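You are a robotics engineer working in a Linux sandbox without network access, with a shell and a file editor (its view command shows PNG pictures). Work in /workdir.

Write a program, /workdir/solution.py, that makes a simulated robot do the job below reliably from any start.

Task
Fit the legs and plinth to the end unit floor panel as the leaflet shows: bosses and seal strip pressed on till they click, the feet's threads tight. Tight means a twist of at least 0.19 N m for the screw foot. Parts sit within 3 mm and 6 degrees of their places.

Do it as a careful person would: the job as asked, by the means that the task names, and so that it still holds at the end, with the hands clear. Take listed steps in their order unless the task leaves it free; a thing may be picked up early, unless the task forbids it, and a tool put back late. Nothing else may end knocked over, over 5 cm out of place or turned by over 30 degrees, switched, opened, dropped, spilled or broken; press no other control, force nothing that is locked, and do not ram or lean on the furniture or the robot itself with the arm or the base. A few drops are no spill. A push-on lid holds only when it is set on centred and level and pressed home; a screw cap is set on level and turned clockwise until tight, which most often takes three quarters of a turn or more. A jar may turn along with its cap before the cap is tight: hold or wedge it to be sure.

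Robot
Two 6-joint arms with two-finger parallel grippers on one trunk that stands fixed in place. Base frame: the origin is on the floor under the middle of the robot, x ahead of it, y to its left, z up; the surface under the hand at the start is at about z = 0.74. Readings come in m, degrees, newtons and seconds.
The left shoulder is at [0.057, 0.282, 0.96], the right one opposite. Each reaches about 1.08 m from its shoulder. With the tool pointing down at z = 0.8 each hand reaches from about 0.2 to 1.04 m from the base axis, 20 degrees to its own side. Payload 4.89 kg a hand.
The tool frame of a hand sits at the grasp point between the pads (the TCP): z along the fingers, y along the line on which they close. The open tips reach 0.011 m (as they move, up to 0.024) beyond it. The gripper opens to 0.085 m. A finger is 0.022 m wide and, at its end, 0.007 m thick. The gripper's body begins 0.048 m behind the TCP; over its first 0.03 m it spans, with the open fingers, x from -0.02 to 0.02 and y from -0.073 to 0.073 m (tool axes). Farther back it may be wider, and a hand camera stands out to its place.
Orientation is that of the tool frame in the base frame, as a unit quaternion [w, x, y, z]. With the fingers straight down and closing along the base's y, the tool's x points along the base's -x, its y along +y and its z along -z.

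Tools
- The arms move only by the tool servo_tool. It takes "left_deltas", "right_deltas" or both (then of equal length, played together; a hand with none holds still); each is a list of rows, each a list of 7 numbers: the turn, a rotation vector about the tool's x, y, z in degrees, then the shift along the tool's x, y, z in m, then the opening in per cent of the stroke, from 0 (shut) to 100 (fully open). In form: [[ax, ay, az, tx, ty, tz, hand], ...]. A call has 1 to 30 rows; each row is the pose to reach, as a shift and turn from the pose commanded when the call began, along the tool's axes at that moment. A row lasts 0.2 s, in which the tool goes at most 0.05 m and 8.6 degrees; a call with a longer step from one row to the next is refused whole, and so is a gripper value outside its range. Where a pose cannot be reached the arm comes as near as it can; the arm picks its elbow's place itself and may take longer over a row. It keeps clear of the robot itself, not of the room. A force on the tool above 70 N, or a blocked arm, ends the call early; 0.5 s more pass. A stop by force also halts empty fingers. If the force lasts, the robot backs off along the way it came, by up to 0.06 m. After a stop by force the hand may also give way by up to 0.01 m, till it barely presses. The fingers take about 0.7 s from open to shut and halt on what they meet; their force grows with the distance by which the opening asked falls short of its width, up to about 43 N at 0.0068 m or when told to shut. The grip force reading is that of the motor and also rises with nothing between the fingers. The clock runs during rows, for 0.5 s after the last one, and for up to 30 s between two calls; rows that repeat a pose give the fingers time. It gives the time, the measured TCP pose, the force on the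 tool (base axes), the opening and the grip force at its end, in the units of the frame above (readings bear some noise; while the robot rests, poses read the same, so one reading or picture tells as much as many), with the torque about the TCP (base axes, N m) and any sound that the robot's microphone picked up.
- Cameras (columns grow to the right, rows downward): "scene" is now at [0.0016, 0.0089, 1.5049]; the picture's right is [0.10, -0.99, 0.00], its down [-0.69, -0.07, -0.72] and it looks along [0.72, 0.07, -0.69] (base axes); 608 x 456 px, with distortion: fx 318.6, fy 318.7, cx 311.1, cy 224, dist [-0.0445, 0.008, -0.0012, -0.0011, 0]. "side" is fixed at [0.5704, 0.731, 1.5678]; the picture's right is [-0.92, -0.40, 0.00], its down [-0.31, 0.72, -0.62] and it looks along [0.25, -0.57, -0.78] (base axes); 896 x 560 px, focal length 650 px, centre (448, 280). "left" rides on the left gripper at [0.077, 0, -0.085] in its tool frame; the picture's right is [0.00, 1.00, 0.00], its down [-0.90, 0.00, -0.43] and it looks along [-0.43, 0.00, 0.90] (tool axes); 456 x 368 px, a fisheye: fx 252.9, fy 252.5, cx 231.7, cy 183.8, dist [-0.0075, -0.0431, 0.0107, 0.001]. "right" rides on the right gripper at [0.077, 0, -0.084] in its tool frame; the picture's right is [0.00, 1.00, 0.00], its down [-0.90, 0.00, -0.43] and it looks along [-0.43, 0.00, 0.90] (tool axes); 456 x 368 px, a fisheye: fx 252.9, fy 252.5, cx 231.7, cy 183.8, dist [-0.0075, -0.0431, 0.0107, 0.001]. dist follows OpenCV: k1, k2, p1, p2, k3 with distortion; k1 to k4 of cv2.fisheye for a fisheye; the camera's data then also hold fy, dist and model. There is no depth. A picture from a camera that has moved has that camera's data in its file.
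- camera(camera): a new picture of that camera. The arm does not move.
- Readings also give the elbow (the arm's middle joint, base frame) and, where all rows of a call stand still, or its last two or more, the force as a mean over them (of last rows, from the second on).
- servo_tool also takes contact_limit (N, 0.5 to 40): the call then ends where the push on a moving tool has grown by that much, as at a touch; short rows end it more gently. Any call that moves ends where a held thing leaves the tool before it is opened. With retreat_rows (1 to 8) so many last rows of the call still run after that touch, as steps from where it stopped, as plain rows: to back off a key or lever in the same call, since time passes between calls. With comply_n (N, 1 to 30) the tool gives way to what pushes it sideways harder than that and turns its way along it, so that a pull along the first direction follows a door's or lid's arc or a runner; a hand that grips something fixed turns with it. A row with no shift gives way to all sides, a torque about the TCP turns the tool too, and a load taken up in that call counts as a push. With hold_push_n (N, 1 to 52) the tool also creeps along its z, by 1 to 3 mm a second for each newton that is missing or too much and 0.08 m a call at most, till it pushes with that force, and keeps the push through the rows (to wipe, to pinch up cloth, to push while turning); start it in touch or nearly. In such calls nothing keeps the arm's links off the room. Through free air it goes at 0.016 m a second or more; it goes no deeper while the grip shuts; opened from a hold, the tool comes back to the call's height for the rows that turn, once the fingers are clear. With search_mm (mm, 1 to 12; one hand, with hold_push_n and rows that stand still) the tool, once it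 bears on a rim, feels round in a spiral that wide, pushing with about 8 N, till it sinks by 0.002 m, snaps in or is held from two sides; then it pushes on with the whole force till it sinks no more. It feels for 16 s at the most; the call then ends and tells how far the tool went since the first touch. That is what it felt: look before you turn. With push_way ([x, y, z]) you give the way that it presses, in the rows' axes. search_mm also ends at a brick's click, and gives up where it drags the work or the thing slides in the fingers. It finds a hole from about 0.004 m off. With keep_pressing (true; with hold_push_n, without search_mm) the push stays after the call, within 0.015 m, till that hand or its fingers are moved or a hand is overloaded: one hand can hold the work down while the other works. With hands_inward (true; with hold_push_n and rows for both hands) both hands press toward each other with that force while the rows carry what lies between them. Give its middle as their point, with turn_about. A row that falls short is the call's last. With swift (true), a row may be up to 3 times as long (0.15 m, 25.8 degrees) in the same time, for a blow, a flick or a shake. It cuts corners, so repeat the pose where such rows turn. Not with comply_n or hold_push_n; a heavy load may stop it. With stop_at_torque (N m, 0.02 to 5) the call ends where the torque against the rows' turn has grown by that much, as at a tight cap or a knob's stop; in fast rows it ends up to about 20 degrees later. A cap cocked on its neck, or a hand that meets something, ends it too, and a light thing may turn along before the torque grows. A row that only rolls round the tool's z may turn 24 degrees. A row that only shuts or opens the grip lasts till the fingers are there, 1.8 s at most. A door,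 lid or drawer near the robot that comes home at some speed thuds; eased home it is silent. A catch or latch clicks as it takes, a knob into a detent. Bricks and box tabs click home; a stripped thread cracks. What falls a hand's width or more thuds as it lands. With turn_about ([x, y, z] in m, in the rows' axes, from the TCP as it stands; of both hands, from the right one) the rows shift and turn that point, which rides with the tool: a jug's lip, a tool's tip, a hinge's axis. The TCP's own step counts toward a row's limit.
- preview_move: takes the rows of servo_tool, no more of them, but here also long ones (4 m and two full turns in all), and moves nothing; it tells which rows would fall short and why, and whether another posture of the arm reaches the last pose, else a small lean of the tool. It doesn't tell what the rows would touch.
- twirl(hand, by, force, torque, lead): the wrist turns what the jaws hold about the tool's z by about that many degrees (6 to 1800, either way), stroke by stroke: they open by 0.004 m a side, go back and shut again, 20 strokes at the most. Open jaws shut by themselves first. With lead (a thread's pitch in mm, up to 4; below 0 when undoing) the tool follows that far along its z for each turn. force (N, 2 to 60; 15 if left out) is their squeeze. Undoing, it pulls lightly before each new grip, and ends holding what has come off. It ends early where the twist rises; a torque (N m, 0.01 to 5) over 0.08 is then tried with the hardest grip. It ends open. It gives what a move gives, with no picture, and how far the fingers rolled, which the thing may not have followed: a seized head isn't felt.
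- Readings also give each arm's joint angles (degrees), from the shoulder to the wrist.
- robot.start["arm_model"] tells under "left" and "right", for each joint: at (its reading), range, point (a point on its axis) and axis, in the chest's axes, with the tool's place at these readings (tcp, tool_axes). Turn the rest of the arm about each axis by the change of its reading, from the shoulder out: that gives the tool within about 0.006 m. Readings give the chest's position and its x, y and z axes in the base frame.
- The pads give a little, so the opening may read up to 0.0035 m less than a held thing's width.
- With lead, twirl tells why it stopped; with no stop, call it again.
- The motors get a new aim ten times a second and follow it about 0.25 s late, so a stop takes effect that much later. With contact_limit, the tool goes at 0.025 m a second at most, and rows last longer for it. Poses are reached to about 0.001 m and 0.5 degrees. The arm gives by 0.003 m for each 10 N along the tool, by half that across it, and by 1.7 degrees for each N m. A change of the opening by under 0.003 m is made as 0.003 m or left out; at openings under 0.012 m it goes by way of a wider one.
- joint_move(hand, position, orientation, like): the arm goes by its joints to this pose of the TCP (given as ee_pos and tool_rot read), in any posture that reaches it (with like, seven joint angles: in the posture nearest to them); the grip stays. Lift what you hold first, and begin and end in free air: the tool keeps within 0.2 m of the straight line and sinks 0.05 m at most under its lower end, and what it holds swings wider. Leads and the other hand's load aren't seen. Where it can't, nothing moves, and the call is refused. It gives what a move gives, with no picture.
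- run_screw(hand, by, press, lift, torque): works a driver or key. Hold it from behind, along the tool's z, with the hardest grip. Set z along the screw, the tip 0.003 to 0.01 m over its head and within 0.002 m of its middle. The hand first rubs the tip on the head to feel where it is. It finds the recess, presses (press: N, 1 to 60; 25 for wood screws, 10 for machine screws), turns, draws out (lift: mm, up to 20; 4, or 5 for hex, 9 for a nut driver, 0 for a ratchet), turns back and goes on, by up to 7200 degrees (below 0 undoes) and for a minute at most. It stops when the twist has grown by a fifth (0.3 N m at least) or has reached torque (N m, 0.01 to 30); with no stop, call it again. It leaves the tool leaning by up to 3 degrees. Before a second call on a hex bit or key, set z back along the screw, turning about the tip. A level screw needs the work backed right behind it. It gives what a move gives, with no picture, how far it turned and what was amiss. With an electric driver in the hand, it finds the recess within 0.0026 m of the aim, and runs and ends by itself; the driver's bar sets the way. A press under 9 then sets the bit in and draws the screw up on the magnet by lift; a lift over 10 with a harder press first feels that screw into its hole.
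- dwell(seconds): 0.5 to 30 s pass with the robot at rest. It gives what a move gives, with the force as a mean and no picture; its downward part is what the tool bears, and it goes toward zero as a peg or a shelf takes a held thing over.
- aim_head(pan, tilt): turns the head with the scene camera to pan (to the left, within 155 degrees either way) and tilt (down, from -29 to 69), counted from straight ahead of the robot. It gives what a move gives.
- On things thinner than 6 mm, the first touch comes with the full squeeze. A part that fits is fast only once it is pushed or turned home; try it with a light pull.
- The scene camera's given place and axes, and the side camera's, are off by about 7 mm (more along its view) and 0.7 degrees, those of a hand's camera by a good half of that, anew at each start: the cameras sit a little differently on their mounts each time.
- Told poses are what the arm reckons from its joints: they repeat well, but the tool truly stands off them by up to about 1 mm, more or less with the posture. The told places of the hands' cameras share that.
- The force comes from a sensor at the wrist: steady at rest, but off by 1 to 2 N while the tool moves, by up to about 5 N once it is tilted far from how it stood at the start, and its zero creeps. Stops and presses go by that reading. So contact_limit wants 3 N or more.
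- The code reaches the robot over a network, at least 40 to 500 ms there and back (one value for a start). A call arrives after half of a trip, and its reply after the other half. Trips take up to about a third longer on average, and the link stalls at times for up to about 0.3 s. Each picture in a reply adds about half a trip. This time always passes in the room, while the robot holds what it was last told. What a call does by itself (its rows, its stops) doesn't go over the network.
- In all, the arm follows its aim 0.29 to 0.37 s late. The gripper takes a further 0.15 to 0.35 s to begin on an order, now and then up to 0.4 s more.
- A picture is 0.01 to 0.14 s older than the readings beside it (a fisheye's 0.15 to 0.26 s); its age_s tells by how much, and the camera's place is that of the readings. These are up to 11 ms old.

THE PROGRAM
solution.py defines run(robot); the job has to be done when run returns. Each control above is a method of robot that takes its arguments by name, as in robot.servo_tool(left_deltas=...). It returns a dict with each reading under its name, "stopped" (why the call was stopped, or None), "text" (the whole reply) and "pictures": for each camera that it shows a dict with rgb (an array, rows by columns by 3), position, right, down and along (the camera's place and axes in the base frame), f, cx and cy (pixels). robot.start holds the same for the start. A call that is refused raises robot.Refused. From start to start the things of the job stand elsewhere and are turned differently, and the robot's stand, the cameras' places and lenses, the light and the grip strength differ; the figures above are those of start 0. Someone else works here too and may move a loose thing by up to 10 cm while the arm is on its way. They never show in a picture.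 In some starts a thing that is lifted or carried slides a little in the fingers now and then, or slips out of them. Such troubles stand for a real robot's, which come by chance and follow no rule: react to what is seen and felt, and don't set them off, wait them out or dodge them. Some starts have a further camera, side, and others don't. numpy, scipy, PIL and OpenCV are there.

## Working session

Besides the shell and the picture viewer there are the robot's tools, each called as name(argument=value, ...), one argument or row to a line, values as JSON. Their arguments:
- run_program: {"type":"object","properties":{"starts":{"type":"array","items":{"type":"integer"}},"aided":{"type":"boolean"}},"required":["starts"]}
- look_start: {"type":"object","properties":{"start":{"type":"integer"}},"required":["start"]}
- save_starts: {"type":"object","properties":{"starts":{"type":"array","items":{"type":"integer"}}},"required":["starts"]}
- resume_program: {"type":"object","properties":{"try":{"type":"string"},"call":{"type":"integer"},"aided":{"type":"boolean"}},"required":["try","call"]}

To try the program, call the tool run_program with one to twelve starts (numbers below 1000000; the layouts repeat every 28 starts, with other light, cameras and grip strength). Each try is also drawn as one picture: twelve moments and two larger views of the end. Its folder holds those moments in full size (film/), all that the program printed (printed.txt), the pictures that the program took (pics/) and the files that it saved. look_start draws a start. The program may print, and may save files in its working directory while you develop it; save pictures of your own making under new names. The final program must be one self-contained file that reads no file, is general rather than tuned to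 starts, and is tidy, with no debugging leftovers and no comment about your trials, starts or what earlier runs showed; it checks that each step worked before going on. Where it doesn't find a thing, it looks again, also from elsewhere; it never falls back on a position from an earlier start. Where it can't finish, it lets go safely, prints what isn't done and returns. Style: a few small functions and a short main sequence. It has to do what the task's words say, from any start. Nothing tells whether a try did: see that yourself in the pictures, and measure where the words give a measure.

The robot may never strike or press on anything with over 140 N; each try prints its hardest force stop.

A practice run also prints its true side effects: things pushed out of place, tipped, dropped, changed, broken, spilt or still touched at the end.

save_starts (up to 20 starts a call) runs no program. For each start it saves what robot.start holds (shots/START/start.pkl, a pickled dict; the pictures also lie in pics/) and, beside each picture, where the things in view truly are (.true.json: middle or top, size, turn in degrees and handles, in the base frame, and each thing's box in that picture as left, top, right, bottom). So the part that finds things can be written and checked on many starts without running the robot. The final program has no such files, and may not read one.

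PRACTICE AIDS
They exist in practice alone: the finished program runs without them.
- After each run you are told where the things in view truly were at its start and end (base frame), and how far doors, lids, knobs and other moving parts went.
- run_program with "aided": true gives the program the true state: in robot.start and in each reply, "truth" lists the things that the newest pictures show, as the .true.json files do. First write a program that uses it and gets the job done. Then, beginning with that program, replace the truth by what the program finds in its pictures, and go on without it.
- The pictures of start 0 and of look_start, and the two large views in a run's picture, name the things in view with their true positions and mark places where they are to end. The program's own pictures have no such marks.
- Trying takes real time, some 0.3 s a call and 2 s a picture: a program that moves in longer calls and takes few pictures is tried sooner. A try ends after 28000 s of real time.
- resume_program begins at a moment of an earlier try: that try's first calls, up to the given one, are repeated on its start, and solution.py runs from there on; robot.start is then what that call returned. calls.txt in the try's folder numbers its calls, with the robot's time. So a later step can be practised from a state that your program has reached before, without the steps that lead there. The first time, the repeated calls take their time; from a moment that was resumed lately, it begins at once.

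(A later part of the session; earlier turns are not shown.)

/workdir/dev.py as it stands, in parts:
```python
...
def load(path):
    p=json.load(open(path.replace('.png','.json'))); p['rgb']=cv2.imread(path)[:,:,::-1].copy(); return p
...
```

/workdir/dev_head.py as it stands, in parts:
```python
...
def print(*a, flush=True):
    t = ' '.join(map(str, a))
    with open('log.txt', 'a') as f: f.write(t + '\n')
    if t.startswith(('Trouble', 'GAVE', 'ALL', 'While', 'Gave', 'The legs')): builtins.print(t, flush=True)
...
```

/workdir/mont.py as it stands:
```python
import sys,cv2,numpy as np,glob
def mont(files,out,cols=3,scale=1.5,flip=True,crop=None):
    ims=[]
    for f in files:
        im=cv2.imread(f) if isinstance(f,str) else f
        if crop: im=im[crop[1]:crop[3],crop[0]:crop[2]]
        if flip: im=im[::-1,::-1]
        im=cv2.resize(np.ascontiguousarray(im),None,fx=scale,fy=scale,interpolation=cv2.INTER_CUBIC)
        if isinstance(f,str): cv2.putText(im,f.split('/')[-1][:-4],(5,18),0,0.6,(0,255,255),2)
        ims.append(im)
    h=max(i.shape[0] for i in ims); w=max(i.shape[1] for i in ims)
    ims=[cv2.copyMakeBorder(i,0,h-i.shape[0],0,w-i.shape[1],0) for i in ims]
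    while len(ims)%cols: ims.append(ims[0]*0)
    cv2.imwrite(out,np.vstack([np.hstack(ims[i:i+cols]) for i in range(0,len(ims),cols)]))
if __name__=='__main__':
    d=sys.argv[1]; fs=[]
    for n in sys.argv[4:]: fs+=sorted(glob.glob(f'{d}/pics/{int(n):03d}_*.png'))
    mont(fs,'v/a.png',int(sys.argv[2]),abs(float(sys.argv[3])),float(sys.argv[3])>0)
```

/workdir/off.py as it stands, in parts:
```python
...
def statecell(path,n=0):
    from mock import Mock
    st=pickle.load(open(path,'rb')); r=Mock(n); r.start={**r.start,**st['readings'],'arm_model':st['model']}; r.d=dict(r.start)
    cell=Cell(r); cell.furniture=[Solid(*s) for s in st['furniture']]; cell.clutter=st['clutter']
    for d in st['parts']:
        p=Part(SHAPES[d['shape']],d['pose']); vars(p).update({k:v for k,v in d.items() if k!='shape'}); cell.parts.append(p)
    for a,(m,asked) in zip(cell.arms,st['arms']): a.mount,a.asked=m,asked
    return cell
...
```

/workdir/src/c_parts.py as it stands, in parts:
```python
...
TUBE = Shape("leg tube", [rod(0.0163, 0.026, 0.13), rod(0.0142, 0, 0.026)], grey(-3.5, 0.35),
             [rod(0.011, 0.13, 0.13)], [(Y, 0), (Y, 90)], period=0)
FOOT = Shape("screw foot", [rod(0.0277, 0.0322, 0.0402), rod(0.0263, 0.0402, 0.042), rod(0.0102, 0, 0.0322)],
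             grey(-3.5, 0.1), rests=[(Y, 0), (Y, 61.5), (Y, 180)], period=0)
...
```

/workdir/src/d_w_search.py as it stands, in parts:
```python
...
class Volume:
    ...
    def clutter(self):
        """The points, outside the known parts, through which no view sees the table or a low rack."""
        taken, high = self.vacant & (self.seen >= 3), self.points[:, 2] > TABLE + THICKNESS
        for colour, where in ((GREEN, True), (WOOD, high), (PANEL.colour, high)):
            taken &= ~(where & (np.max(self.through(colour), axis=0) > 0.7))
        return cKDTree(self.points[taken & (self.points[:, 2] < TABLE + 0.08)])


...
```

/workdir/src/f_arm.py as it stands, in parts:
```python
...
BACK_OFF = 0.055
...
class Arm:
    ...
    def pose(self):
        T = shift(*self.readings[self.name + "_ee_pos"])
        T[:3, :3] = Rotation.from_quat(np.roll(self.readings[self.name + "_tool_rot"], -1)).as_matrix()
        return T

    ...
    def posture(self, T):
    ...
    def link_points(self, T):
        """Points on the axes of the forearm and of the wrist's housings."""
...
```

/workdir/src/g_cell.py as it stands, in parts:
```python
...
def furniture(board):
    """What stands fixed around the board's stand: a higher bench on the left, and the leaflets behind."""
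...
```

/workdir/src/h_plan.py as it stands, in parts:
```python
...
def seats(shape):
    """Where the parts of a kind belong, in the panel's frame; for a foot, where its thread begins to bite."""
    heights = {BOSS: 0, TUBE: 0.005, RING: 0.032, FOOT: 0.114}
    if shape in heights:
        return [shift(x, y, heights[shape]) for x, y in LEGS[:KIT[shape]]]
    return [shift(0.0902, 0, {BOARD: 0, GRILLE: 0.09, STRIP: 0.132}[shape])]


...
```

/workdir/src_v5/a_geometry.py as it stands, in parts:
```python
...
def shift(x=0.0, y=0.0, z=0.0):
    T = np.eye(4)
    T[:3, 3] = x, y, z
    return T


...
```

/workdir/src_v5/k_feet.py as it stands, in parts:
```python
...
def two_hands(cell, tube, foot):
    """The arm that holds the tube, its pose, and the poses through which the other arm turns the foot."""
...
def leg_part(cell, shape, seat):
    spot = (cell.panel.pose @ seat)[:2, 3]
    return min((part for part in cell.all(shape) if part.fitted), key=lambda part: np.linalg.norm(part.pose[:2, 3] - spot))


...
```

run_program(
  starts=[57,59,60,61,62,65,66,67,68,69,70,71],
  aided=true,
)

```text
start 57: the program ran to its end; ended at 1400 s after 688 calls; force stops 0; side effects: none; picture: runs/029_start57/film.png
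truly, at the start (base frame, m): end unit floor panel middle [0.785, 0.031, 0.749], turned -88.0 degrees; leg tube middle [0.63, 0.33, 0.805], turned 24.0 degrees; leg tube middle [0.625, 0.194, 0.805], turned -53.0 degrees; leg tube middle [0.7, 0.37, 0.805], turned -117.0 degrees; leg tube middle [0.766, 0.233, 0.805], turned -90.0 degrees; plinth peg ring middle [0.737, -0.217, 0.755], turned 111.0 degrees; plinth peg ring middle [0.877, -0.196, 0.755], turned -86.0 degrees; notched plinth board middle [0.975, -0.1, 0.816], turned -90.0 degrees; plinth vent grille middle [0.953, 0.125, 0.765], turned -45.0 degrees; leg boss middle [0.854, 0.317, 0.768], turned -90.0 degrees; screw foot middle [0.798, -0.429, 0.761], turned -165.0 degrees; leg boss middle [0.854, 0.233, 0.768], turned -90.0 degrees; screw foot middle [0.768, -0.331, 0.761], turned -170.0 degrees; leg boss middle [0.992, 0.324, 0.762], turned -83.0 degrees; screw foot middle [0.684, -0.319, 0.761], turned -96.0 degrees; leg boss middle [0.936, 0.233, 0.768], turned -90.0 degrees
truly, at the end (base frame, m): end unit floor panel middle [0.785, 0.031, 0.749], turned -88.0 degrees; leg tube middle [0.816, 0.137, 0.828], turned -101.0 degrees; leg tube middle [0.822, -0.072, 0.828], turned 172.0 degrees; leg tube middle [0.726, -0.075, 0.828], turned 28.0 degrees; leg tube middle [0.72, 0.135, 0.828], turned 155.0 degrees; plinth peg ring middle [0.828, 0.137, 0.806], turned -89.0 degrees; plinth peg ring middle [0.835, -0.072, 0.806], turned -91.0 degrees; notched plinth board middle [0.868, 0.034, 0.828], turned -88.0 degrees; plinth vent grille middle [0.876, 0.035, 0.873], turned -88.0 degrees; leg boss middle [0.816, 0.137, 0.769], turned -103.0 degrees; screw foot middle [0.726, -0.075, 0.884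], turned -169.0 degrees; leg boss middle [0.721, 0.135, 0.769], turned -56.0 degrees; screw foot middle [0.822, -0.072, 0.884], turned 125.0 degrees; leg boss middle [0.727, -0.075, 0.769], turned -88.0 degrees; screw foot middle [0.816, 0.137, 0.884], turned -167.0 degrees; leg boss middle [0.822, -0.073, 0.769], turned -112.0 degrees
ALL DONE

start 59: the program ran to its end; ended at 1527 s after 806 calls; force stops 0; side effects: none; picture: runs/029_start59/film.png
truly, at the start (base frame, m): end unit floor panel middle [0.79, 0.081, 0.749], turned -88.0 degrees; leg tube middle [0.758, 0.47, 0.805], turned -61.0 degrees; leg tube middle [0.684, 0.333, 0.805], turned -90.0 degrees; leg tube middle [0.627, 0.295, 0.805], turned 46.0 degrees; leg tube middle [0.766, 0.333, 0.805], turned -90.0 degrees; plinth peg ring middle [0.68, -0.127, 0.755], turned 67.0 degrees; plinth peg ring middle [0.717, -0.255, 0.755], turned 107.0 degrees; notched plinth board middle [0.975, 0.0, 0.816], turned -90.0 degrees; plinth vent grille middle [0.955, 0.242, 0.765], turned 52.0 degrees; leg boss middle [0.854, 0.417, 0.768], turned -90.0 degrees; screw foot middle [0.824, -0.163, 0.761], turned -90.0 degrees; leg boss middle [0.854, 0.333, 0.768], turned -90.0 degrees; screw foot middle [0.824, -0.247, 0.761], turned -90.0 degrees; leg boss middle [0.936, 0.417, 0.768], turned -90.0 degrees; screw foot middle [0.825, -0.333, 0.761], turned -139.0 degrees; leg boss middle [0.936, 0.333, 0.768], turned -90.0 degrees
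truly, at the end (base frame, m): end unit floor panel middle [0.79, 0.081, 0.749], turned -88.0 degrees; leg tube middle [0.732, -0.026, 0.828], turned 90.0 degrees; leg tube middle [0.819, 0.187, 0.828], turned 142.0 degrees; leg tube middle [0.724, 0.183, 0.828], turned -87.0 degrees; leg tube middle [0.827, -0.023, 0.828], turned 124.0 degrees; plinth peg ring middle [0.84, -0.022, 0.806], turned -88.0 degrees; plinth peg ring middle [0.832, 0.188, 0.806], turned -87.0 degrees; notched plinth board middle [0.872, 0.084, 0.828], turned -88.0 degrees; plinth vent grille middle [0.88, 0.085, 0.873], turned 92.0 degrees; leg boss middle [0.828, -0.023, 0.769], turned -120.0 degrees; screw foot middle [0.819, 0.187, 0.884], turned 177.0 degrees; leg boss middle [0.733, -0.026, 0.769], turned -159.0 degrees; screw foot middle [0.827, -0.023, 0.884], turned -162.0 degrees; leg boss middle [0.819, 0.187, 0.769], turned -115.0 degrees; screw foot middle [0.724, 0.183, 0.884], turned 128.0 degrees; leg boss middle [0.724, 0.183, 0.769], turned -88.0 degrees
Trouble: the seal strip is not where it was
ALL DONE

start 60: the program ran to its end; ended at 1474 s after 733 calls; force stops 0; side effects: none; picture: runs/029_start60/film.png
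truly, at the start (base frame, m): end unit floor panel middle [0.8, 0.15, 0.749], turned -90.0 degrees; leg tube middle [0.86, 0.53, 0.805], turned -79.0 degrees; leg tube middle [0.684, 0.383, 0.805], turned -90.0 degrees; leg tube middle [0.74, 0.532, 0.805], turned 51.0 degrees; leg tube middle [0.631, 0.442, 0.805], turned -109.0 degrees; plinth peg ring middle [0.674, -0.039, 0.755], turned -95.0 degrees; plinth peg ring middle [0.728, -0.149, 0.755], turned 34.0 degrees; notched plinth board middle [0.975, 0.05, 0.816], turned -90.0 degrees; plinth vent grille middle [0.978, 0.272, 0.765], turned 87.0 degrees; leg boss middle [0.854, 0.467, 0.768], turned -90.0 degrees; screw foot middle [0.862, -0.05, 0.761], turned 163.0 degrees; leg boss middle [0.763, 0.38, 0.768], turned 24.0 degrees; screw foot middle [0.811, -0.261, 0.761], turned 18.0 degrees; leg boss middle [0.936, 0.467, 0.768], turned -90.0 degrees; screw foot middle [0.964, -0.235, 0.761], turned 129.0 degrees; leg boss middle [0.936, 0.383, 0.768], turned -90.0 degrees
truly, at the end (base frame, m): end unit floor panel middle [0.799, 0.15, 0.749], turned -90.0 degrees; leg tube middle [0.737, 0.255, 0.828], turned -168.0 degrees; leg tube middle [0.832, 0.254, 0.828], turned 156.0 degrees; leg tube middle [0.738, 0.044, 0.828], turned -57.0 degrees; leg tube middle [0.833, 0.046, 0.828], turned 113.0 degrees; plinth peg ring middle [0.845, 0.254, 0.806], turned -91.0 degrees; plinth peg ring middle [0.845, 0.045, 0.806], turned -90.0 degrees; notched plinth board middle [0.882, 0.151, 0.828], turned -90.0 degrees; plinth vent grille middle [0.889, 0.15, 0.873], turned 90.0 degrees; leg boss middle [0.738, 0.045, 0.769], turned -150.0 degrees; screw foot middle [0.862, -0.05, 0.761], turned 163.0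 degrees; leg boss middle [0.738, 0.255, 0.769], turned 147.0 degrees; screw foot middle [0.833, 0.046, 0.885], turned -55.0 degrees; leg boss middle [0.833, 0.255, 0.769], turned -110.0 degrees; screw foot middle [0.964, -0.235, 0.761], turned 129.0 degrees; leg boss middle [0.833, 0.045, 0.769], turned 172.0 degrees
Trouble: no leg tube was found that a hand can bring to its place
Trouble: no leg tube was found that a hand can bring to its place
Trouble: no leg tube was found that a hand can bring to its place
Trouble: the right arm was stopped: stopped in row 19 (right hand): the arm was blocked (forearm on something outside); the commanded pose is now the measured one
Trouble: the right arm was stopped: stopped in row 27 (right hand): the arm was blocked (forearm on something outside); the commanded pose is now the measured one
Trouble: the right arm was stopped: stopped in row 27 (right hand): the arm was blocked (forearm on something outside); the commanded pose is now the measured one
Trouble: the right arm was stopped: stopped in row 27 (right hand): the arm was blocked (forearm on something outside); the commanded pose is now the measured one
Trouble: the right arm was stopped: stopped in row 27 (right hand): the arm was blocked (forearm on something outside); the commanded pose is now the measured one
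GAVE UP the right arm was stopped: stopped in row 27 (right hand): the arm was blocked (forearm on something outside); the commanded pose is now the measured one

start 61: the program ran to its end; ended at 1081 s after 551 calls; force stops 0; side effects: none; picture: runs/029_start61/film.png
truly, at the start (base frame, m): end unit floor panel middle [0.789, 0.008, 0.749], turned -92.0 degrees; leg tube middle [0.631, 0.326, 0.805], turned -128.0 degrees; leg tube middle [0.626, 0.26, 0.805], turned -39.0 degrees; leg tube middle [0.761, 0.378, 0.805], turned -16.0 degrees; leg tube middle [0.766, 0.233, 0.805], turned -90.0 degrees; plinth peg ring middle [0.684, -0.203, 0.755], turned 47.0 degrees; plinth peg ring middle [0.673, -0.314, 0.755], turned 119.0 degrees; notched plinth board middle [0.975, -0.1, 0.816], turned -90.0 degrees; plinth vent grille middle [0.98, 0.117, 0.765], turned -97.0 degrees; leg boss middle [0.854, 0.317, 0.768], turned -90.0 degrees; screw foot middle [0.781, -0.202, 0.761], turned 129.0 degrees; leg boss middle [0.854, 0.233, 0.768], turned -90.0 degrees; screw foot middle [0.824, -0.347, 0.761], turned -90.0 degrees; leg boss middle [0.936, 0.317, 0.768], turned -90.0 degrees; screw foot middle [0.889, -0.213, 0.761], turned 96.0 degrees; leg boss middle [0.936, 0.233, 0.768], turned -90.0 degrees
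truly, at the end (base frame, m): end unit floor panel middle [0.788, 0.009, 0.749], turned -92.0 degrees; leg tube middle [0.73, 0.115, 0.828], turned -154.0 degrees; leg tube middle [0.824, -0.097, 0.829], turned -65.0 degrees; leg tube middle [0.723, -0.095, 0.828], turned -137.0 degrees; leg tube middle [0.878, 0.185, 0.78], turned 133.0 degrees; plinth peg ring middle [0.855, 0.146, 0.781], turned 125.0 degrees; plinth peg ring middle [0.835, -0.098, 0.807], turned -95.0 degrees; notched plinth board middle [0.893, 0.004, 0.828], turned -95.0 degrees; plinth vent grille middle [0.92, 0.001, 0.865], turned -95.0 degrees; leg boss middle [0.818, -0.097, 0.769], turned -126.0 degrees; screw foot middle [0.92, 0.222, 0.785], turned 111.0 degrees; leg boss middle [0.73, 0.115, 0.769], turned -139.0 degrees; screw foot middle [0.824, -0.347, 0.761], turned -90.0 degrees; leg boss middle [0.825, 0.112, 0.769], turned -100.0 degrees; screw foot middle [0.889, -0.213, 0.761], turned 96.0 degrees; leg boss middle [0.723, -0.095, 0.769], turned -126.0 degrees
Trouble: the left hand met something on its way in
Trouble: the left hand met something on its way in
Trouble: the left hand met something on its way in
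Trouble: the left hand met something on its way in
Trouble: the left hand met something on its way in
GAVE UP the left hand met something on its way in

start 62: the program ran to its end; ended at 1456 s after 741 calls; force stops 0; side effects: none; picture: runs/029_start62/film.png
truly, at the start (base frame, m): end unit floor panel middle [0.788, 0.061, 0.749], turned -91.0 degrees; leg tube middle [0.711, 0.427, 0.805], turned -107.0 degrees; leg tube middle [0.613, 0.324, 0.805], turned -145.0 degrees; leg tube middle [0.766, 0.367, 0.805], turned -90.0 degrees; leg tube middle [0.766, 0.283, 0.805], turned -90.0 degrees; plinth peg ring middle [0.679, -0.186, 0.755], turned -166.0 degrees; plinth peg ring middle [0.75, -0.291, 0.755], turned -110.0 degrees; notched plinth board middle [0.975, -0.05, 0.816], turned -90.0 degrees; plinth vent grille middle [0.969, 0.175, 0.765], turned -66.0 degrees; leg boss middle [0.854, 0.367, 0.768], turned -90.0 degrees; screw foot middle [0.889, -0.163, 0.761], turned 134.0 degrees; leg boss middle [0.854, 0.283, 0.768], turned -90.0 degrees; screw foot middle [0.77, -0.167, 0.761], turned -149.0 degrees; leg boss middle [0.936, 0.367, 0.768], turned -90.0 degrees; screw foot middle [0.798, -0.396, 0.761], turned 173.0 degrees; leg boss middle [0.936, 0.283, 0.768], turned -90.0 degrees
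truly, at the end (base frame, m): end unit floor panel middle [0.787, 0.062, 0.749], turned -91.0 degrees; leg tube middle [0.723, -0.043, 0.828], turned 16.0 degrees; leg tube middle [0.822, 0.166, 0.828], turned 80.0 degrees; leg tube middle [0.727, 0.167, 0.828], turned 146.0 degrees; leg tube middle [0.819, -0.044, 0.828], turned 152.0 degrees; plinth peg ring middle [0.833, 0.165, 0.806], turned -91.0 degrees; plinth peg ring middle [0.831, -0.044, 0.806], turned -89.0 degrees; notched plinth board middle [0.869, 0.06, 0.828], turned -90.0 degrees; plinth vent grille middle [0.876, 0.06, 0.873], turned -90.0 degrees; leg boss middle [0.819, -0.044, 0.769], turned -143.0 degrees; screw foot middle [0.727, 0.167, 0.884], turned 10.0 degrees; leg boss middle [0.727, 0.167, 0.769], turned -137.0 degrees; screw foot middle [0.822, 0.166, 0.884], turned 120.0 degrees; leg boss middle [0.822, 0.166, 0.769], turned -104.0 degrees; screw foot middle [0.819, -0.044, 0.884], turned 104.0 degrees; leg boss middle [0.724, -0.043, 0.769], turned -164.0 degrees
Trouble: no clear way for the left arm
ALL DONE

start 65: the program ran to its end; ended at 1591 s after 753 calls; force stops 0; side effects: returns knobs was pushed out of place; picture: runs/029_start65/film.png
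truly, at the start (base frame, m): end unit floor panel middle [0.805, 0.065, 0.749], turned -97.0 degrees; leg tube middle [0.71, 0.422, 0.805], turned -165.0 degrees; leg tube middle [0.684, 0.283, 0.805], turned -90.0 degrees; leg tube middle [0.764, 0.42, 0.805], turned 99.0 degrees; leg tube middle [0.605, 0.336, 0.805], turned 98.0 degrees; plinth peg ring middle [0.634, -0.199, 0.755], turned -35.0 degrees; plinth peg ring middle [0.664, -0.29, 0.755], turned 169.0 degrees; notched plinth board middle [0.975, -0.05, 0.816], turned -90.0 degrees; plinth vent grille middle [0.958, 0.179, 0.765], turned -98.0 degrees; leg boss middle [0.854, 0.367, 0.768], turned -90.0 degrees; screw foot middle [0.771, -0.183, 0.761], turned -154.0 degrees; leg boss middle [0.854, 0.283, 0.768], turned -90.0 degrees; screw foot middle [0.756, -0.338, 0.761], turned 45.0 degrees; leg boss middle [0.936, 0.367, 0.768], turned -90.0 degrees; screw foot middle [0.863, -0.163, 0.761], turned 75.0 degrees; leg boss middle [0.936, 0.283, 0.768], turned -90.0 degrees
truly, at the end (base frame, m): end unit floor panel middle [0.805, 0.065, 0.749], turned -97.0 degrees; leg tube middle [0.732, -0.032, 0.828], turned -12.0 degrees; leg tube middle [0.851, 0.165, 0.828], turned 150.0 degrees; leg tube middle [0.757, 0.176, 0.828], turned -148.0 degrees; leg tube middle [0.826, -0.044, 0.828], turned -38.0 degrees; plinth peg ring middle [0.863, 0.163, 0.806], turned -97.0 degrees; plinth peg ring middle [0.838, -0.046, 0.806], turned -98.0 degrees; notched plinth board middle [0.886, 0.055, 0.828], turned -97.0 degrees; plinth vent grille middle [0.893, 0.054, 0.873], turned -97.0 degrees; leg boss middle [0.851, 0.165, 0.769], turned -103.0 degrees; screw foot middle [0.851, 0.165, 0.884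], turned 121.0 degrees; leg boss middle [0.756, 0.176, 0.769], turned -103.0 degrees; screw foot middle [0.757, 0.176, 0.884], turned -25.0 degrees; leg boss middle [0.826, -0.044, 0.769], turned -115.0 degrees; screw foot middle [0.826, -0.044, 0.884], turned -41.0 degrees; leg boss middle [0.731, -0.032, 0.769], turned -159.0 degrees
Trouble: the right arm was stopped: stopped in row 18 (right hand): the arm was blocked (forearm on something outside); the commanded pose is now the measured one
Trouble: the right arm was stopped: stopped in row 26 (right hand): the arm was blocked (forearm on something outside); the commanded pose is now the measured one
ALL DONE

start 66: the program ran to its end; ended at 1313 s after 692 calls; force stops 0; side effects: none; picture: runs/029_start66/film.png
truly, at the start (base frame, m): end unit floor panel middle [0.818, 0.129, 0.749], turned -93.0 degrees; leg tube middle [0.684, 0.467, 0.805], turned -90.0 degrees; leg tube middle [0.627, 0.417, 0.805], turned -40.0 degrees; leg tube middle [0.675, 0.522, 0.805], turned -71.0 degrees; leg tube middle [0.766, 0.383, 0.805], turned -90.0 degrees; plinth peg ring middle [0.63, -0.06, 0.755], turned 162.0 degrees; plinth peg ring middle [0.696, -0.156, 0.755], turned -89.0 degrees; notched plinth board middle [0.975, 0.05, 0.816], turned -90.0 degrees; plinth vent grille middle [0.963, 0.286, 0.765], turned -81.0 degrees; leg boss middle [0.854, 0.467, 0.768], turned -90.0 degrees; screw foot middle [0.663, -0.242, 0.761], turned 175.0 degrees; leg boss middle [0.854, 0.383, 0.768], turned -90.0 degrees; screw foot middle [0.775, -0.127, 0.761], turned -98.0 degrees; leg boss middle [0.936, 0.467, 0.768], turned -90.0 degrees; screw foot middle [0.771, -0.237, 0.761],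 turned -162.0 degrees; leg boss middle [0.936, 0.383, 0.768], turned -90.0 degrees
truly, at the end (base frame, m): end unit floor panel middle [0.818, 0.129, 0.749], turned -93.0 degrees; leg tube middle [0.761, 0.237, 0.828], turned -156.0 degrees; leg tube middle [0.857, 0.233, 0.828], turned -175.0 degrees; leg tube middle [0.751, 0.027, 0.828], turned -166.0 degrees; leg tube middle [0.846, 0.023, 0.828], turned 146.0 degrees; plinth peg ring middle [0.869, 0.232, 0.806], turned -93.0 degrees; plinth peg ring middle [0.859, 0.022, 0.806], turned -94.0 degrees; notched plinth board middle [0.9, 0.126, 0.828], turned -93.0 degrees; plinth vent grille middle [0.907, 0.126, 0.873], turned -93.0 degrees; leg boss middle [0.751, 0.027, 0.769], turned -113.0 degrees; screw foot middle [0.846, 0.023, 0.885], turned 107.0 degrees; leg boss middle [0.856, 0.232, 0.769], turned -140.0 degrees; screw foot middle [0.857, 0.233, 0.884], turned 179.0 degrees; leg boss middle [0.761, 0.237, 0.769], turned -127.0 degrees; screw foot middle [0.771, -0.237, 0.761], turned -162.0 degrees; leg boss middle [0.846, 0.023, 0.769], turned -175.0 degrees
Trouble: the right arm was stopped: stopped in row 19 (right hand): the arm was blocked (forearm on something outside); the commanded pose is now the measured one
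Trouble: the right arm was stopped: stopped in row 26 (right hand): the arm was blocked (forearm on something outside); the commanded pose is now the measured one
Trouble: the right arm was stopped: stopped in row 27 (right hand): the arm was blocked (forearm on something outside); the commanded pose is now the measured one
Trouble: the right arm was stopped: stopped in row 26 (right hand): the arm was blocked (forearm on something outside); the commanded pose is now the measured one
Trouble: the right arm was stopped: stopped in row 26 (right hand): the arm was blocked (forearm on something outside); the commanded pose is now the measured one
GAVE UP the right arm was stopped: stopped in row 26 (right hand): the arm was blocked (forearm on something outside); the commanded pose is now the measured one

start 67: the program ran to its end; ended at 1176 s after 572 calls; force stops 0; side effects: none; picture: runs/029_start67/film.png
truly, at the start (base frame, m): end unit floor panel middle [0.808, 0.06, 0.749], turned -94.0 degrees; leg tube middle [0.629, 0.366, 0.805], turned 117.0 degrees; leg tube middle [0.684, 0.283, 0.805], turned -90.0 degrees; leg tube middle [0.632, 0.278, 0.805], turned -167.0 degrees; leg tube middle [0.766, 0.283, 0.805], turned -90.0 degrees; plinth peg ring middle [0.684, -0.17, 0.755], turned -85.0 degrees; plinth peg ring middle [0.724, -0.314, 0.755], turned -158.0 degrees; notched plinth board middle [0.975, -0.05, 0.816], turned -90.0 degrees; plinth vent grille middle [0.965, 0.173, 0.765], turned -78.0 degrees; leg boss middle [0.728, 0.434, 0.761], turned 13.0 degrees; screw foot middle [0.824, -0.213, 0.761], turned -90.0 degrees; leg boss middle [0.854, 0.283, 0.768], turned -90.0 degrees; screw foot middle [0.824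, -0.297, 0.761], turned -90.0 degrees; leg boss middle [0.936, 0.367, 0.768], turned -90.0 degrees; screw foot middle [0.906, -0.213, 0.761], turned -90.0 degrees; leg boss middle [0.936, 0.283, 0.768], turned -90.0 degrees
truly, at the end (base frame, m): end unit floor panel middle [0.807, 0.06, 0.749], turned -94.0 degrees; leg tube middle [0.833, -0.047, 0.828], turned 85.0 degrees; leg tube middle [0.753, 0.169, 0.828], turned -99.0 degrees; leg tube middle [0.738, -0.04, 0.828], turned 170.0 degrees; leg tube middle [0.848, 0.163, 0.828], turned 157.0 degrees; plinth peg ring middle [0.861, 0.162, 0.806], turned -94.0 degrees; plinth peg ring middle [0.846, -0.047, 0.806], turned -94.0 degrees; notched plinth board middle [0.889, 0.058, 0.828], turned -94.0 degrees; plinth vent grille middle [0.896, 0.057, 0.873], turned -94.0 degrees; leg boss middle [0.738, -0.04, 0.769], turned -96.0 degrees; screw foot middle [0.848, 0.163, 0.885], turned -149.0 degrees; leg boss middle [0.833, -0.047, 0.769], turned -140.0 degrees; screw foot middle [0.824, -0.297, 0.761], turned -90.0 degrees; leg boss middle [0.848, 0.163, 0.769], turned -100.0 degrees; screw foot middle [0.906, -0.213, 0.761], turned -90.0 degrees; leg boss middle [0.754, 0.17, 0.769], turned -81.0 degrees
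Trouble: the left hand met something on its way in
Trouble: the left hand met something on its way in
Trouble: the left hand met something on its way in
Trouble: the left hand met something on its way in
Trouble: the left hand met something on its way in
GAVE UP the left hand met something on its way in

start 68: the program ran to its end; ended at 662 s after 341 calls; force stops 0; side effects: none; picture: runs/029_start68/film.png
truly, at the start (base frame, m): end unit floor panel middle [0.81, 0.167, 0.749], turned -92.0 degrees; leg tube middle [0.627, 0.473, 0.805], turned -121.0 degrees; leg tube middle [0.661, 0.329, 0.805], turned 140.0 degrees; leg tube middle [0.693, 0.529, 0.805], turned 143.0 degrees; leg tube middle [0.766, 0.383, 0.805], turned -90.0 degrees; plinth peg ring middle [0.749, -0.048, 0.755], turned 147.0 degrees; plinth peg ring middle [0.68, -0.185, 0.755], turned 13.0 degrees; notched plinth board middle [0.975, 0.05, 0.816], turned -90.0 degrees; plinth vent grille middle [0.961, 0.28, 0.765], turned 107.0 degrees; leg boss middle [0.81, 0.489, 0.769], turned 134.0 degrees; screw foot middle [0.855, -0.063, 0.761], turned 153.0 degrees; leg boss middle [0.854, 0.383, 0.768], turned -90.0 degrees; screw foot middle [0.663, -0.105, 0.761], turned 90.0 degrees; leg boss middle [0.936, 0.467, 0.768], turned -90.0 degrees; screw foot middle [0.779, -0.288, 0.761], turned 53.0 degrees; leg boss middle [0.936, 0.383, 0.768], turned -90.0 degrees
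truly, at the end (base frame, m): end unit floor panel middle [0.81, 0.167, 0.749], turned -92.0 degrees; leg tube middle [0.839, 0.061, 0.828], turned -156.0 degrees; leg tube middle [0.848, 0.271, 0.828], turned 134.0 degrees; leg tube middle [0.693, 0.529, 0.805], turned 143.0 degrees; leg tube middle [0.752, 0.275, 0.828], turned -96.0 degrees; plinth peg ring middle [0.749, -0.048, 0.755], turned 147.0 degrees; plinth peg ring middle [0.68, -0.185, 0.755], turned 13.0 degrees; notched plinth board middle [0.975, 0.05, 0.816], turned -90.0 degrees; plinth vent grille middle [0.746, 0.171, 0.783], turned 113.0 degrees; leg boss middle [0.744, 0.065, 0.769], turned 27.0 degrees; screw foot middle [0.855, -0.063, 0.761], turned 153.0 degrees; leg boss middle [0.753, 0.274, 0.769], turned -122.0 degrees; screw foot middle [0.663, -0.105, 0.761], turned 90.0 degrees; leg boss middle [0.848, 0.27, 0.769], turned -99.0 degrees; screw foot middle [0.779, -0.288, 0.761], turned 53.0 degrees; leg boss middle [0.839, 0.061, 0.769], turned -98.0 degrees
Trouble: no leg tube was found that a hand can bring to its place
Trouble: no leg tube was found that a hand can bring to its place
Trouble: no leg tube was found that a hand can bring to its place
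Trouble: no leg tube was found that a hand can bring to its place
Trouble: no leg tube was found that a hand can bring to its place
GAVE UP no leg tube was found that a hand can bring to its place

start 69: the program ran to its end; ended at 1400 s after 669 calls; force stops 0; side effects: none; picture: runs/029_start69/film.png
truly, at the start (base frame, m): end unit floor panel middle [0.796, 0.113, 0.749], turned -92.0 degrees; leg tube middle [0.631, 0.345, 0.805], turned 80.0 degrees; leg tube middle [0.788, 0.473, 0.805], turned 90.0 degrees; leg tube middle [0.766, 0.417, 0.805], turned -90.0 degrees; leg tube middle [0.657, 0.473, 0.805], turned 146.0 degrees; plinth peg ring middle [0.762, -0.123, 0.755], turned 13.0 degrees; plinth peg ring middle [0.637, -0.106, 0.755], turned 142.0 degrees; notched plinth board middle [0.975, 0.0, 0.816], turned -90.0 degrees; plinth vent grille middle [0.991, 0.237, 0.765], turned -84.0 degrees; leg boss middle [0.854, 0.417, 0.768], turned -90.0 degrees; screw foot middle [0.899, -0.096, 0.761], turned 78.0 degrees; leg boss middle [0.854, 0.333, 0.768], turned -90.0 degrees; screw foot middle [0.762, -0.295, 0.761], turned -67.0 degrees; leg boss middle [0.936, 0.417, 0.768], turned -90.0 degrees; screw foot middle [0.663, -0.216, 0.761], turned -61.0 degrees; leg boss middle [0.936, 0.333, 0.768], turned -90.0 degrees
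truly, at the end (base frame, m): end unit floor panel middle [0.796, 0.113, 0.749], turned -92.0 degrees; leg tube middle [0.832, 0.216, 0.828], turned -24.0 degrees; leg tube middle [0.73, 0.01, 0.828], turned -6.0 degrees; leg tube middle [0.825, 0.007, 0.828], turned -139.0 degrees; leg tube middle [0.738, 0.221, 0.828], turned 67.0 degrees; plinth peg ring middle [0.837, 0.006, 0.806], turned -92.0 degrees; plinth peg ring middle [0.845, 0.216, 0.806], turned -91.0 degrees; notched plinth board middle [0.877, 0.112, 0.828], turned -92.0 degrees; plinth vent grille middle [0.885, 0.112, 0.873], turned -92.0 degrees; leg boss middle [0.731, 0.01, 0.769], turned -74.0 degrees; screw foot middle [0.899, -0.096, 0.761], turned 78.0 degrees; leg boss middle [0.826, 0.007, 0.769], turned -103.0 degrees; screw foot middle [0.762, -0.295, 0.761], turned -67.0 degrees; leg boss middle [0.833, 0.217, 0.769], turned -98.0 degrees; screw foot middle [0.832, 0.216, 0.885], turned -115.0 degrees; leg boss middle [0.738, 0.22, 0.769], turned -86.0 degrees
Trouble: the peg ring is not where it was
Trouble: the left hand met something on its way in
Trouble: the left hand met something on its way in
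Trouble: the left hand met something on its way in
Trouble: the left hand met something on its way in
Trouble: the left hand met something on its way in
GAVE UP the left hand met something on its way in

start 70: the program ran to its end; ended at 1231 s after 628 calls; force stops 0; side effects: none; picture: runs/029_start70/film.png
truly, at the start (base frame, m): end unit floor panel middle [0.8, -0.05, 0.749], turned -90.0 degrees; leg tube middle [0.71, 0.13, 0.805], turned 76.0 degrees; leg tube middle [0.763, 0.325, 0.805], turned -176.0 degrees; leg tube middle [0.63, 0.262, 0.805], turned 162.0 degrees; leg tube middle [0.637, 0.13, 0.805], turned 99.0 degrees; plinth peg ring middle [0.861, -0.24, 0.755], turned -95.0 degrees; plinth peg ring middle [0.745, -0.345, 0.755], turned -20.0 degrees; notched plinth board middle [0.975, -0.15, 0.816], turned -90.0 degrees; plinth vent grille middle [0.942, 0.082, 0.765], turned -103.0 degrees; leg boss middle [0.854, 0.267, 0.768], turned -90.0 degrees; screw foot middle [0.68, -0.448, 0.761], turned -85.0 degrees; leg boss middle [0.854, 0.183, 0.768], turned -90.0 degrees; screw foot middle [0.798, -0.476, 0.761], turned -51.0 degrees; leg boss middle [0.936, 0.267, 0.768], turned -90.0 degrees; screw foot middle [0.734, -0.248, 0.761], turned 21.0 degrees; leg boss middle [0.936, 0.183, 0.768], turned -90.0 degrees
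truly, at the end (base frame, m): end unit floor panel middle [0.798, -0.05, 0.749], turned -90.0 degrees; leg tube middle [0.832, -0.154, 0.828], turned 61.0 degrees; leg tube middle [0.737, -0.155, 0.828], turned 74.0 degrees; leg tube middle [0.736, 0.055, 0.828], turned 142.0 degrees; leg tube middle [0.831, 0.054, 0.828], turned -10.0 degrees; plinth peg ring middle [0.843, -0.155, 0.806], turned -91.0 degrees; plinth peg ring middle [0.843, 0.054, 0.806], turned -89.0 degrees; notched plinth board middle [0.879, -0.05, 0.828], turned -90.0 degrees; plinth vent grille middle [0.886, -0.049, 0.873], turned -90.0 degrees; leg boss middle [0.736, 0.055, 0.769], turned -107.0 degrees; screw foot middle [0.68, -0.448, 0.761], turned -85.0 degrees; leg boss middle [0.831, 0.055, 0.769], turned -100.0 degrees; screw foot middle [0.831, 0.054, 0.885], turned -87.0 degrees; leg boss middle [0.832, -0.155, 0.769], turned -124.0 degrees; screw foot middle [0.734, -0.248, 0.761], turned 21.0 degrees; leg boss middle [0.737, -0.155, 0.769], turned -157.0 degrees
Trouble: the vent grille is not in the fingers
Trouble: the hands cannot both get at a leg
Trouble: the hands cannot both get at a leg
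Trouble: the hands cannot both get at a leg
Trouble: the hands cannot both get at a leg
Trouble: the hands cannot both get at a leg
GAVE UP the hands cannot both get at a leg

start 71: the program ran to its end; ended at 951 s after 428 calls; force stops 0; side effects: none; picture: runs/029_start71/film.png
truly, at the start (base frame, m): end unit floor panel middle [0.807, -0.022, 0.749], turned -95.0 degrees; leg tube middle [0.621, 0.268, 0.805], turned -64.0 degrees; leg tube middle [0.684, 0.183, 0.805], turned -90.0 degrees; leg tube middle [0.619, 0.186, 0.805], turned -169.0 degrees; leg tube middle [0.766, 0.183, 0.805], turned -90.0 degrees; plinth peg ring middle [0.692, -0.27, 0.755], turned 120.0 degrees; plinth peg ring middle [0.733, -0.353, 0.755], turned -85.0 degrees; notched plinth board middle [0.975, -0.15, 0.816], turned -90.0 degrees; plinth vent grille middle [0.97, 0.079, 0.765], turned -87.0 degrees; leg boss middle [0.759, 0.32, 0.762], turned -107.0 degrees; screw foot middle [0.834, -0.483, 0.761], turned 161.0 degrees; leg boss middle [0.854, 0.183, 0.768], turned -90.0 degrees; screw foot middle [0.824, -0.397, 0.761], turned -90.0 degrees; leg boss middle [0.951, 0.32, 0.762], turned 15.0 degrees; screw foot middle [0.683, -0.445, 0.761], turned 164.0 degrees; leg boss middle [0.936, 0.183, 0.768], turned -90.0 degrees
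truly, at the end (base frame, m): end unit floor panel middle [0.806, -0.022, 0.749], turned -95.0 degrees; leg tube middle [0.754, 0.088, 0.828], turned -88.0 degrees; leg tube middle [0.83, -0.129, 0.828], turned -121.0 degrees; leg tube middle [0.848, 0.08, 0.828], turned 179.0 degrees; leg tube middle [0.736, -0.122, 0.828], turned -110.0 degrees; plinth peg ring middle [0.86, 0.08, 0.806], turned -94.0 degrees; plinth peg ring middle [0.842, -0.129, 0.806], turned -95.0 degrees; notched plinth board middle [0.887, -0.028, 0.828], turned -95.0 degrees; plinth vent grille middle [0.97, 0.079, 0.765], turned -87.0 degrees; leg boss middle [0.754, 0.088, 0.769], turned -171.0 degrees; screw foot middle [0.834, -0.483, 0.761], turned 161.0 degrees; leg boss middle [0.849, 0.08, 0.769], turned -142.0 degrees; screw foot middle [0.824, -0.397, 0.761], turned -90.0 degrees; leg boss middle [0.736, -0.121, 0.769], turned -79.0 degrees; screw foot middle [0.683, -0.445, 0.761], turned 164.0 degrees; leg boss middle [0.831, -0.129, 0.769], turned -122.0 degrees
Trouble: no vent grille was found that a hand can bring to its place
Trouble: no vent grille was found that a hand can bring to its place
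Trouble: no vent grille was found that a hand can bring to its place
Trouble: no vent grille was found that a hand can bring to its place
Trouble: no vent grille was found that a hand can bring to its place
GAVE UP no vent grille was found that a hand can bring to its place
```

```bash
cd /workdir; ls runs/029_start60 | head -5; for s in 60 65 66; do echo "=== $s"; grep -n "blocked" -B3 runs/029_start$s/log.txt | head -14 | cut -c1-220; done; du -sh runs
```

```text
calls.txt
film
film.png
k001_hover.pkl
k002_held.pkl
=== 60
258-    left 0.6 sank 0.7 [0.1 -1.2 3.1]
259-== saved screw in screw foot 2 step 21 call 574 t 1127.0
260-  holder right lean 75 heading 65 gap 9.5 turner lean 0 n 43
261:    #576 1144s servo_tool {} stopped in row 19 (right hand): the arm was blocked (forearm on something outside); the commanded pose is now the measured one the right forearm leant on something, up to 24 N / stops so 
262:Trouble: the right arm was stopped: stopped in row 19 (right hand): the arm was blocked (forearm on something outside); the commanded pose is now the measured one
--
284-  found False []
285-  found False []
286-  holder right lean 75 heading 65 gap 9.5 turner lean 0 n 43
287:    #615 1226s servo_tool {} stopped in row 27 (right hand): the arm was blocked (forearm on something outside); the commanded pose is now the measured one the right forearm leant on something, up to 79 N / hardest p
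288:Trouble: the right arm was stopped: stopped in row 27 (right hand): the arm was blocked (forearm on something outside); the commanded pose is now the measured one
--
310-  found False []
311-  found False []
=== 65
204-    left 0.6 sank 0.5 [0.4 -0.7 3.3]
205-== saved screw in screw foot 2 step 21 call 454 t 956.2
206-  holder right lean 75 heading 58 gap 9.5 turner lean 15 n 19
207:    #455 969s servo_tool {} stopped in row 18 (right hand): the arm was blocked (forearm on something outside); the commanded pose is now the measured one the right forearm leant on something, up to 78 N / hardest pr
208:Trouble: the right arm was stopped: stopped in row 18 (right hand): the arm was blocked (forearm on something outside); the commanded pose is now the measured one
--
230-  found False []
231-  found False []
232-  holder right lean 75 heading 58 gap 9.5 turner lean 15 n 19
233:    #494 1057s servo_tool {} stopped in row 26 (right hand): the arm was blocked (forearm on something outside); the commanded pose is now the measured one the right forearm leant on something, up to 82 N / hardest p
234:Trouble: the right arm was stopped: stopped in row 26 (right hand): the arm was blocked (forearm on something outside); the commanded pose is now the measured one
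--
258-  holder right lean 75 heading 58 gap 9.5 turner lean 15 n 19
259-    #533 1143s servo_tool {}  the right forearm leant on something, up to 49 N / hardest press of base, trunk or arm so far: 82 N / stops so far: 2
=== 66
225-    left 0.0 sank -0.8 [-1.7 0.0 3.5]
226-== saved screw in screw foot 2 step 21 call 533 t 969.7
227-  holder right lean 74 heading 62 gap 9.4 turner lean 14 n 21
228:    #535 987s servo_tool {} stopped in row 19 (right hand): the arm was blocked (forearm on something outside); the commanded pose is now the measured one the right forearm leant on something, up to 77 N / hardest pr
229:Trouble: the right arm was stopped: stopped in row 19 (right hand): the arm was blocked (forearm on something outside); the commanded pose is now the measured one
--
251-  found False []
252-  found False []
253-  holder right lean 75 heading 62 gap 9.4 turner lean 15 n 21
254:    #574 1067s servo_tool {} stopped in row 26 (right hand): the arm was blocked (forearm on something outside); the commanded pose is now the measured one the right forearm leant on something, up to 78 N / hardest p
255:Trouble: the right arm was stopped: stopped in row 26 (right hand): the arm was blocked (forearm on something outside); the commanded pose is now the measured one
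--
277-  found False []
278-  found False []
1.5G	runs
```

```bash
cd /workdir; ls runs/029_start66/film runs/029_start65/film | tr '\n' ' '; grep -n "blocked" runs/029_start66/log.txt | head -1 | cut -c1-500; python3 -c "
import json;print(json.load(open('shots/10/pics/000_scene.true.json')).keys())"
```

```text
runs/029_start65/film: 00_0s.png 01_39s.png 02_101s.png 03_160s.png 04_222s.png 05_341s.png 06_501s.png 07_720s.png 08_938s.png 09_1175s.png 10_1373s.png 11_1591s.png  runs/029_start66/film: 00_0s.png 01_43s.png 02_109s.png 03_156s.png 04_224s.png 05_317s.png 06_394s.png 07_549s.png 08_768s.png 09_948s.png 10_1126s.png 11_1313s.png 228:    #535 987s servo_tool {} stopped in row 19 (right hand): the arm was blocked (forearm on something outside); the commanded pose is now the measured one the right forearm leant on something, up to 77 N / hardest press of base, trunk or arm so far: 52 N / stops so far: 1
dict_keys(['time_s', 'things'])
```

View /workdir/runs/029_start66/film.png

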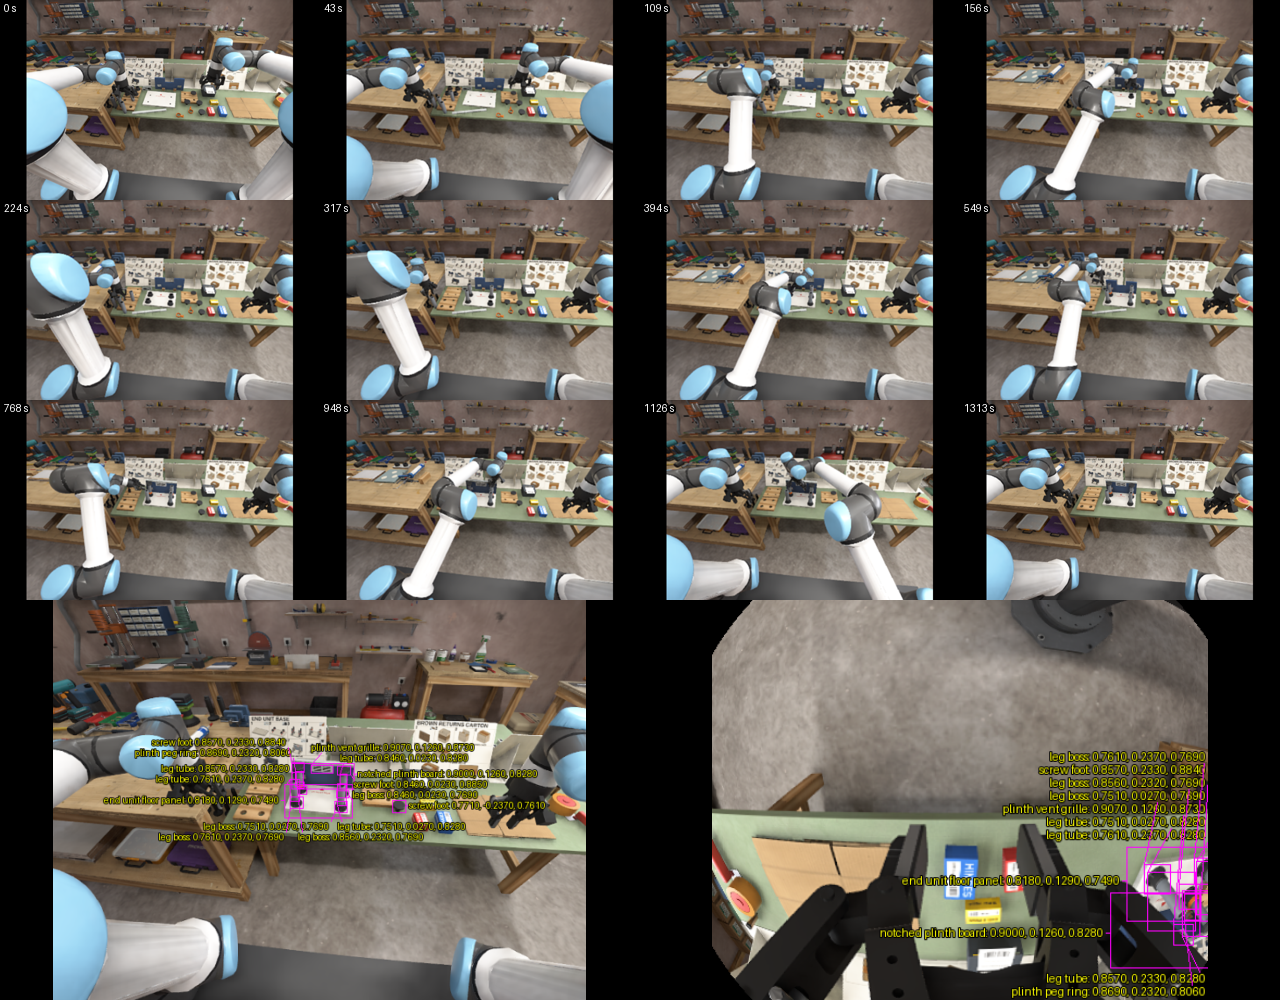

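```bash
cd /workdir; export OMP_NUM_THREADS=1; cat > t_a1.py <<'EOF'
from off import *
for s,n in ((60,574),(65,454),(66,533)):
    cell=statecell('runs/029_start%d/state_%d.pkl'%(s,n)); seat=seats(FOOT)[1]
    tube,foot=leg_part(cell,TUBE,seat),leg_part(cell,FOOT,seat)
    arm,T,poses=two_hands(cell,tube,foot); T=T@shift(z=-BACK_OFF)
    L=arm.link_points(T); print(s,'board y',cell.furniture[0].pose[1,3]-0.27,'post',arm.posture(T).round(2),'\n elbow',L[0],'end',L[11],'cap',L[12],'p',L[17],'w',L[22], 'clutter gap',cell.clutter.query(L)[0].min())
EOF
python3 t_a1.py
```

```text
60 board y 0.05012183390843755 post [  5.17   0.61  -0.13  61.89  56.73 -24.09] 
 elbow [ 0.4404 -0.3857  1.1463] end [ 0.6723 -0.3647  0.8309] cap [ 0.6741 -0.3846  0.8309] p [ 0.6602 -0.2313  0.8309] w [ 0.7072 -0.227   0.9192] clutter gap 0.013696969567162239
65 board y -0.0494923860738305 post [ -1.27   0.56  -0.13  62.4   56.42 -23.56] 
 elbow [ 0.4285 -0.4282  1.1717] end [ 0.6185 -0.4324  0.8289] cap [ 0.618  -0.4524  0.8289] p [ 0.6214 -0.2985  0.8289] w [ 0.6677 -0.2995  0.9175] clutter gap 0.012626681420387378
66 board y 0.05028194308686523 post [  3.77   0.61  -0.13  62.79  55.51 -22.96] 
 elbow [ 0.4407 -0.3949  1.1474] end [ 0.6704 -0.3798  0.8301] cap [ 0.6717 -0.3997  0.8301] p [ 0.6615 -0.2461  0.8301] w [ 0.7072 -0.243   0.9191] clutter gap 0.009416056019092239
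```

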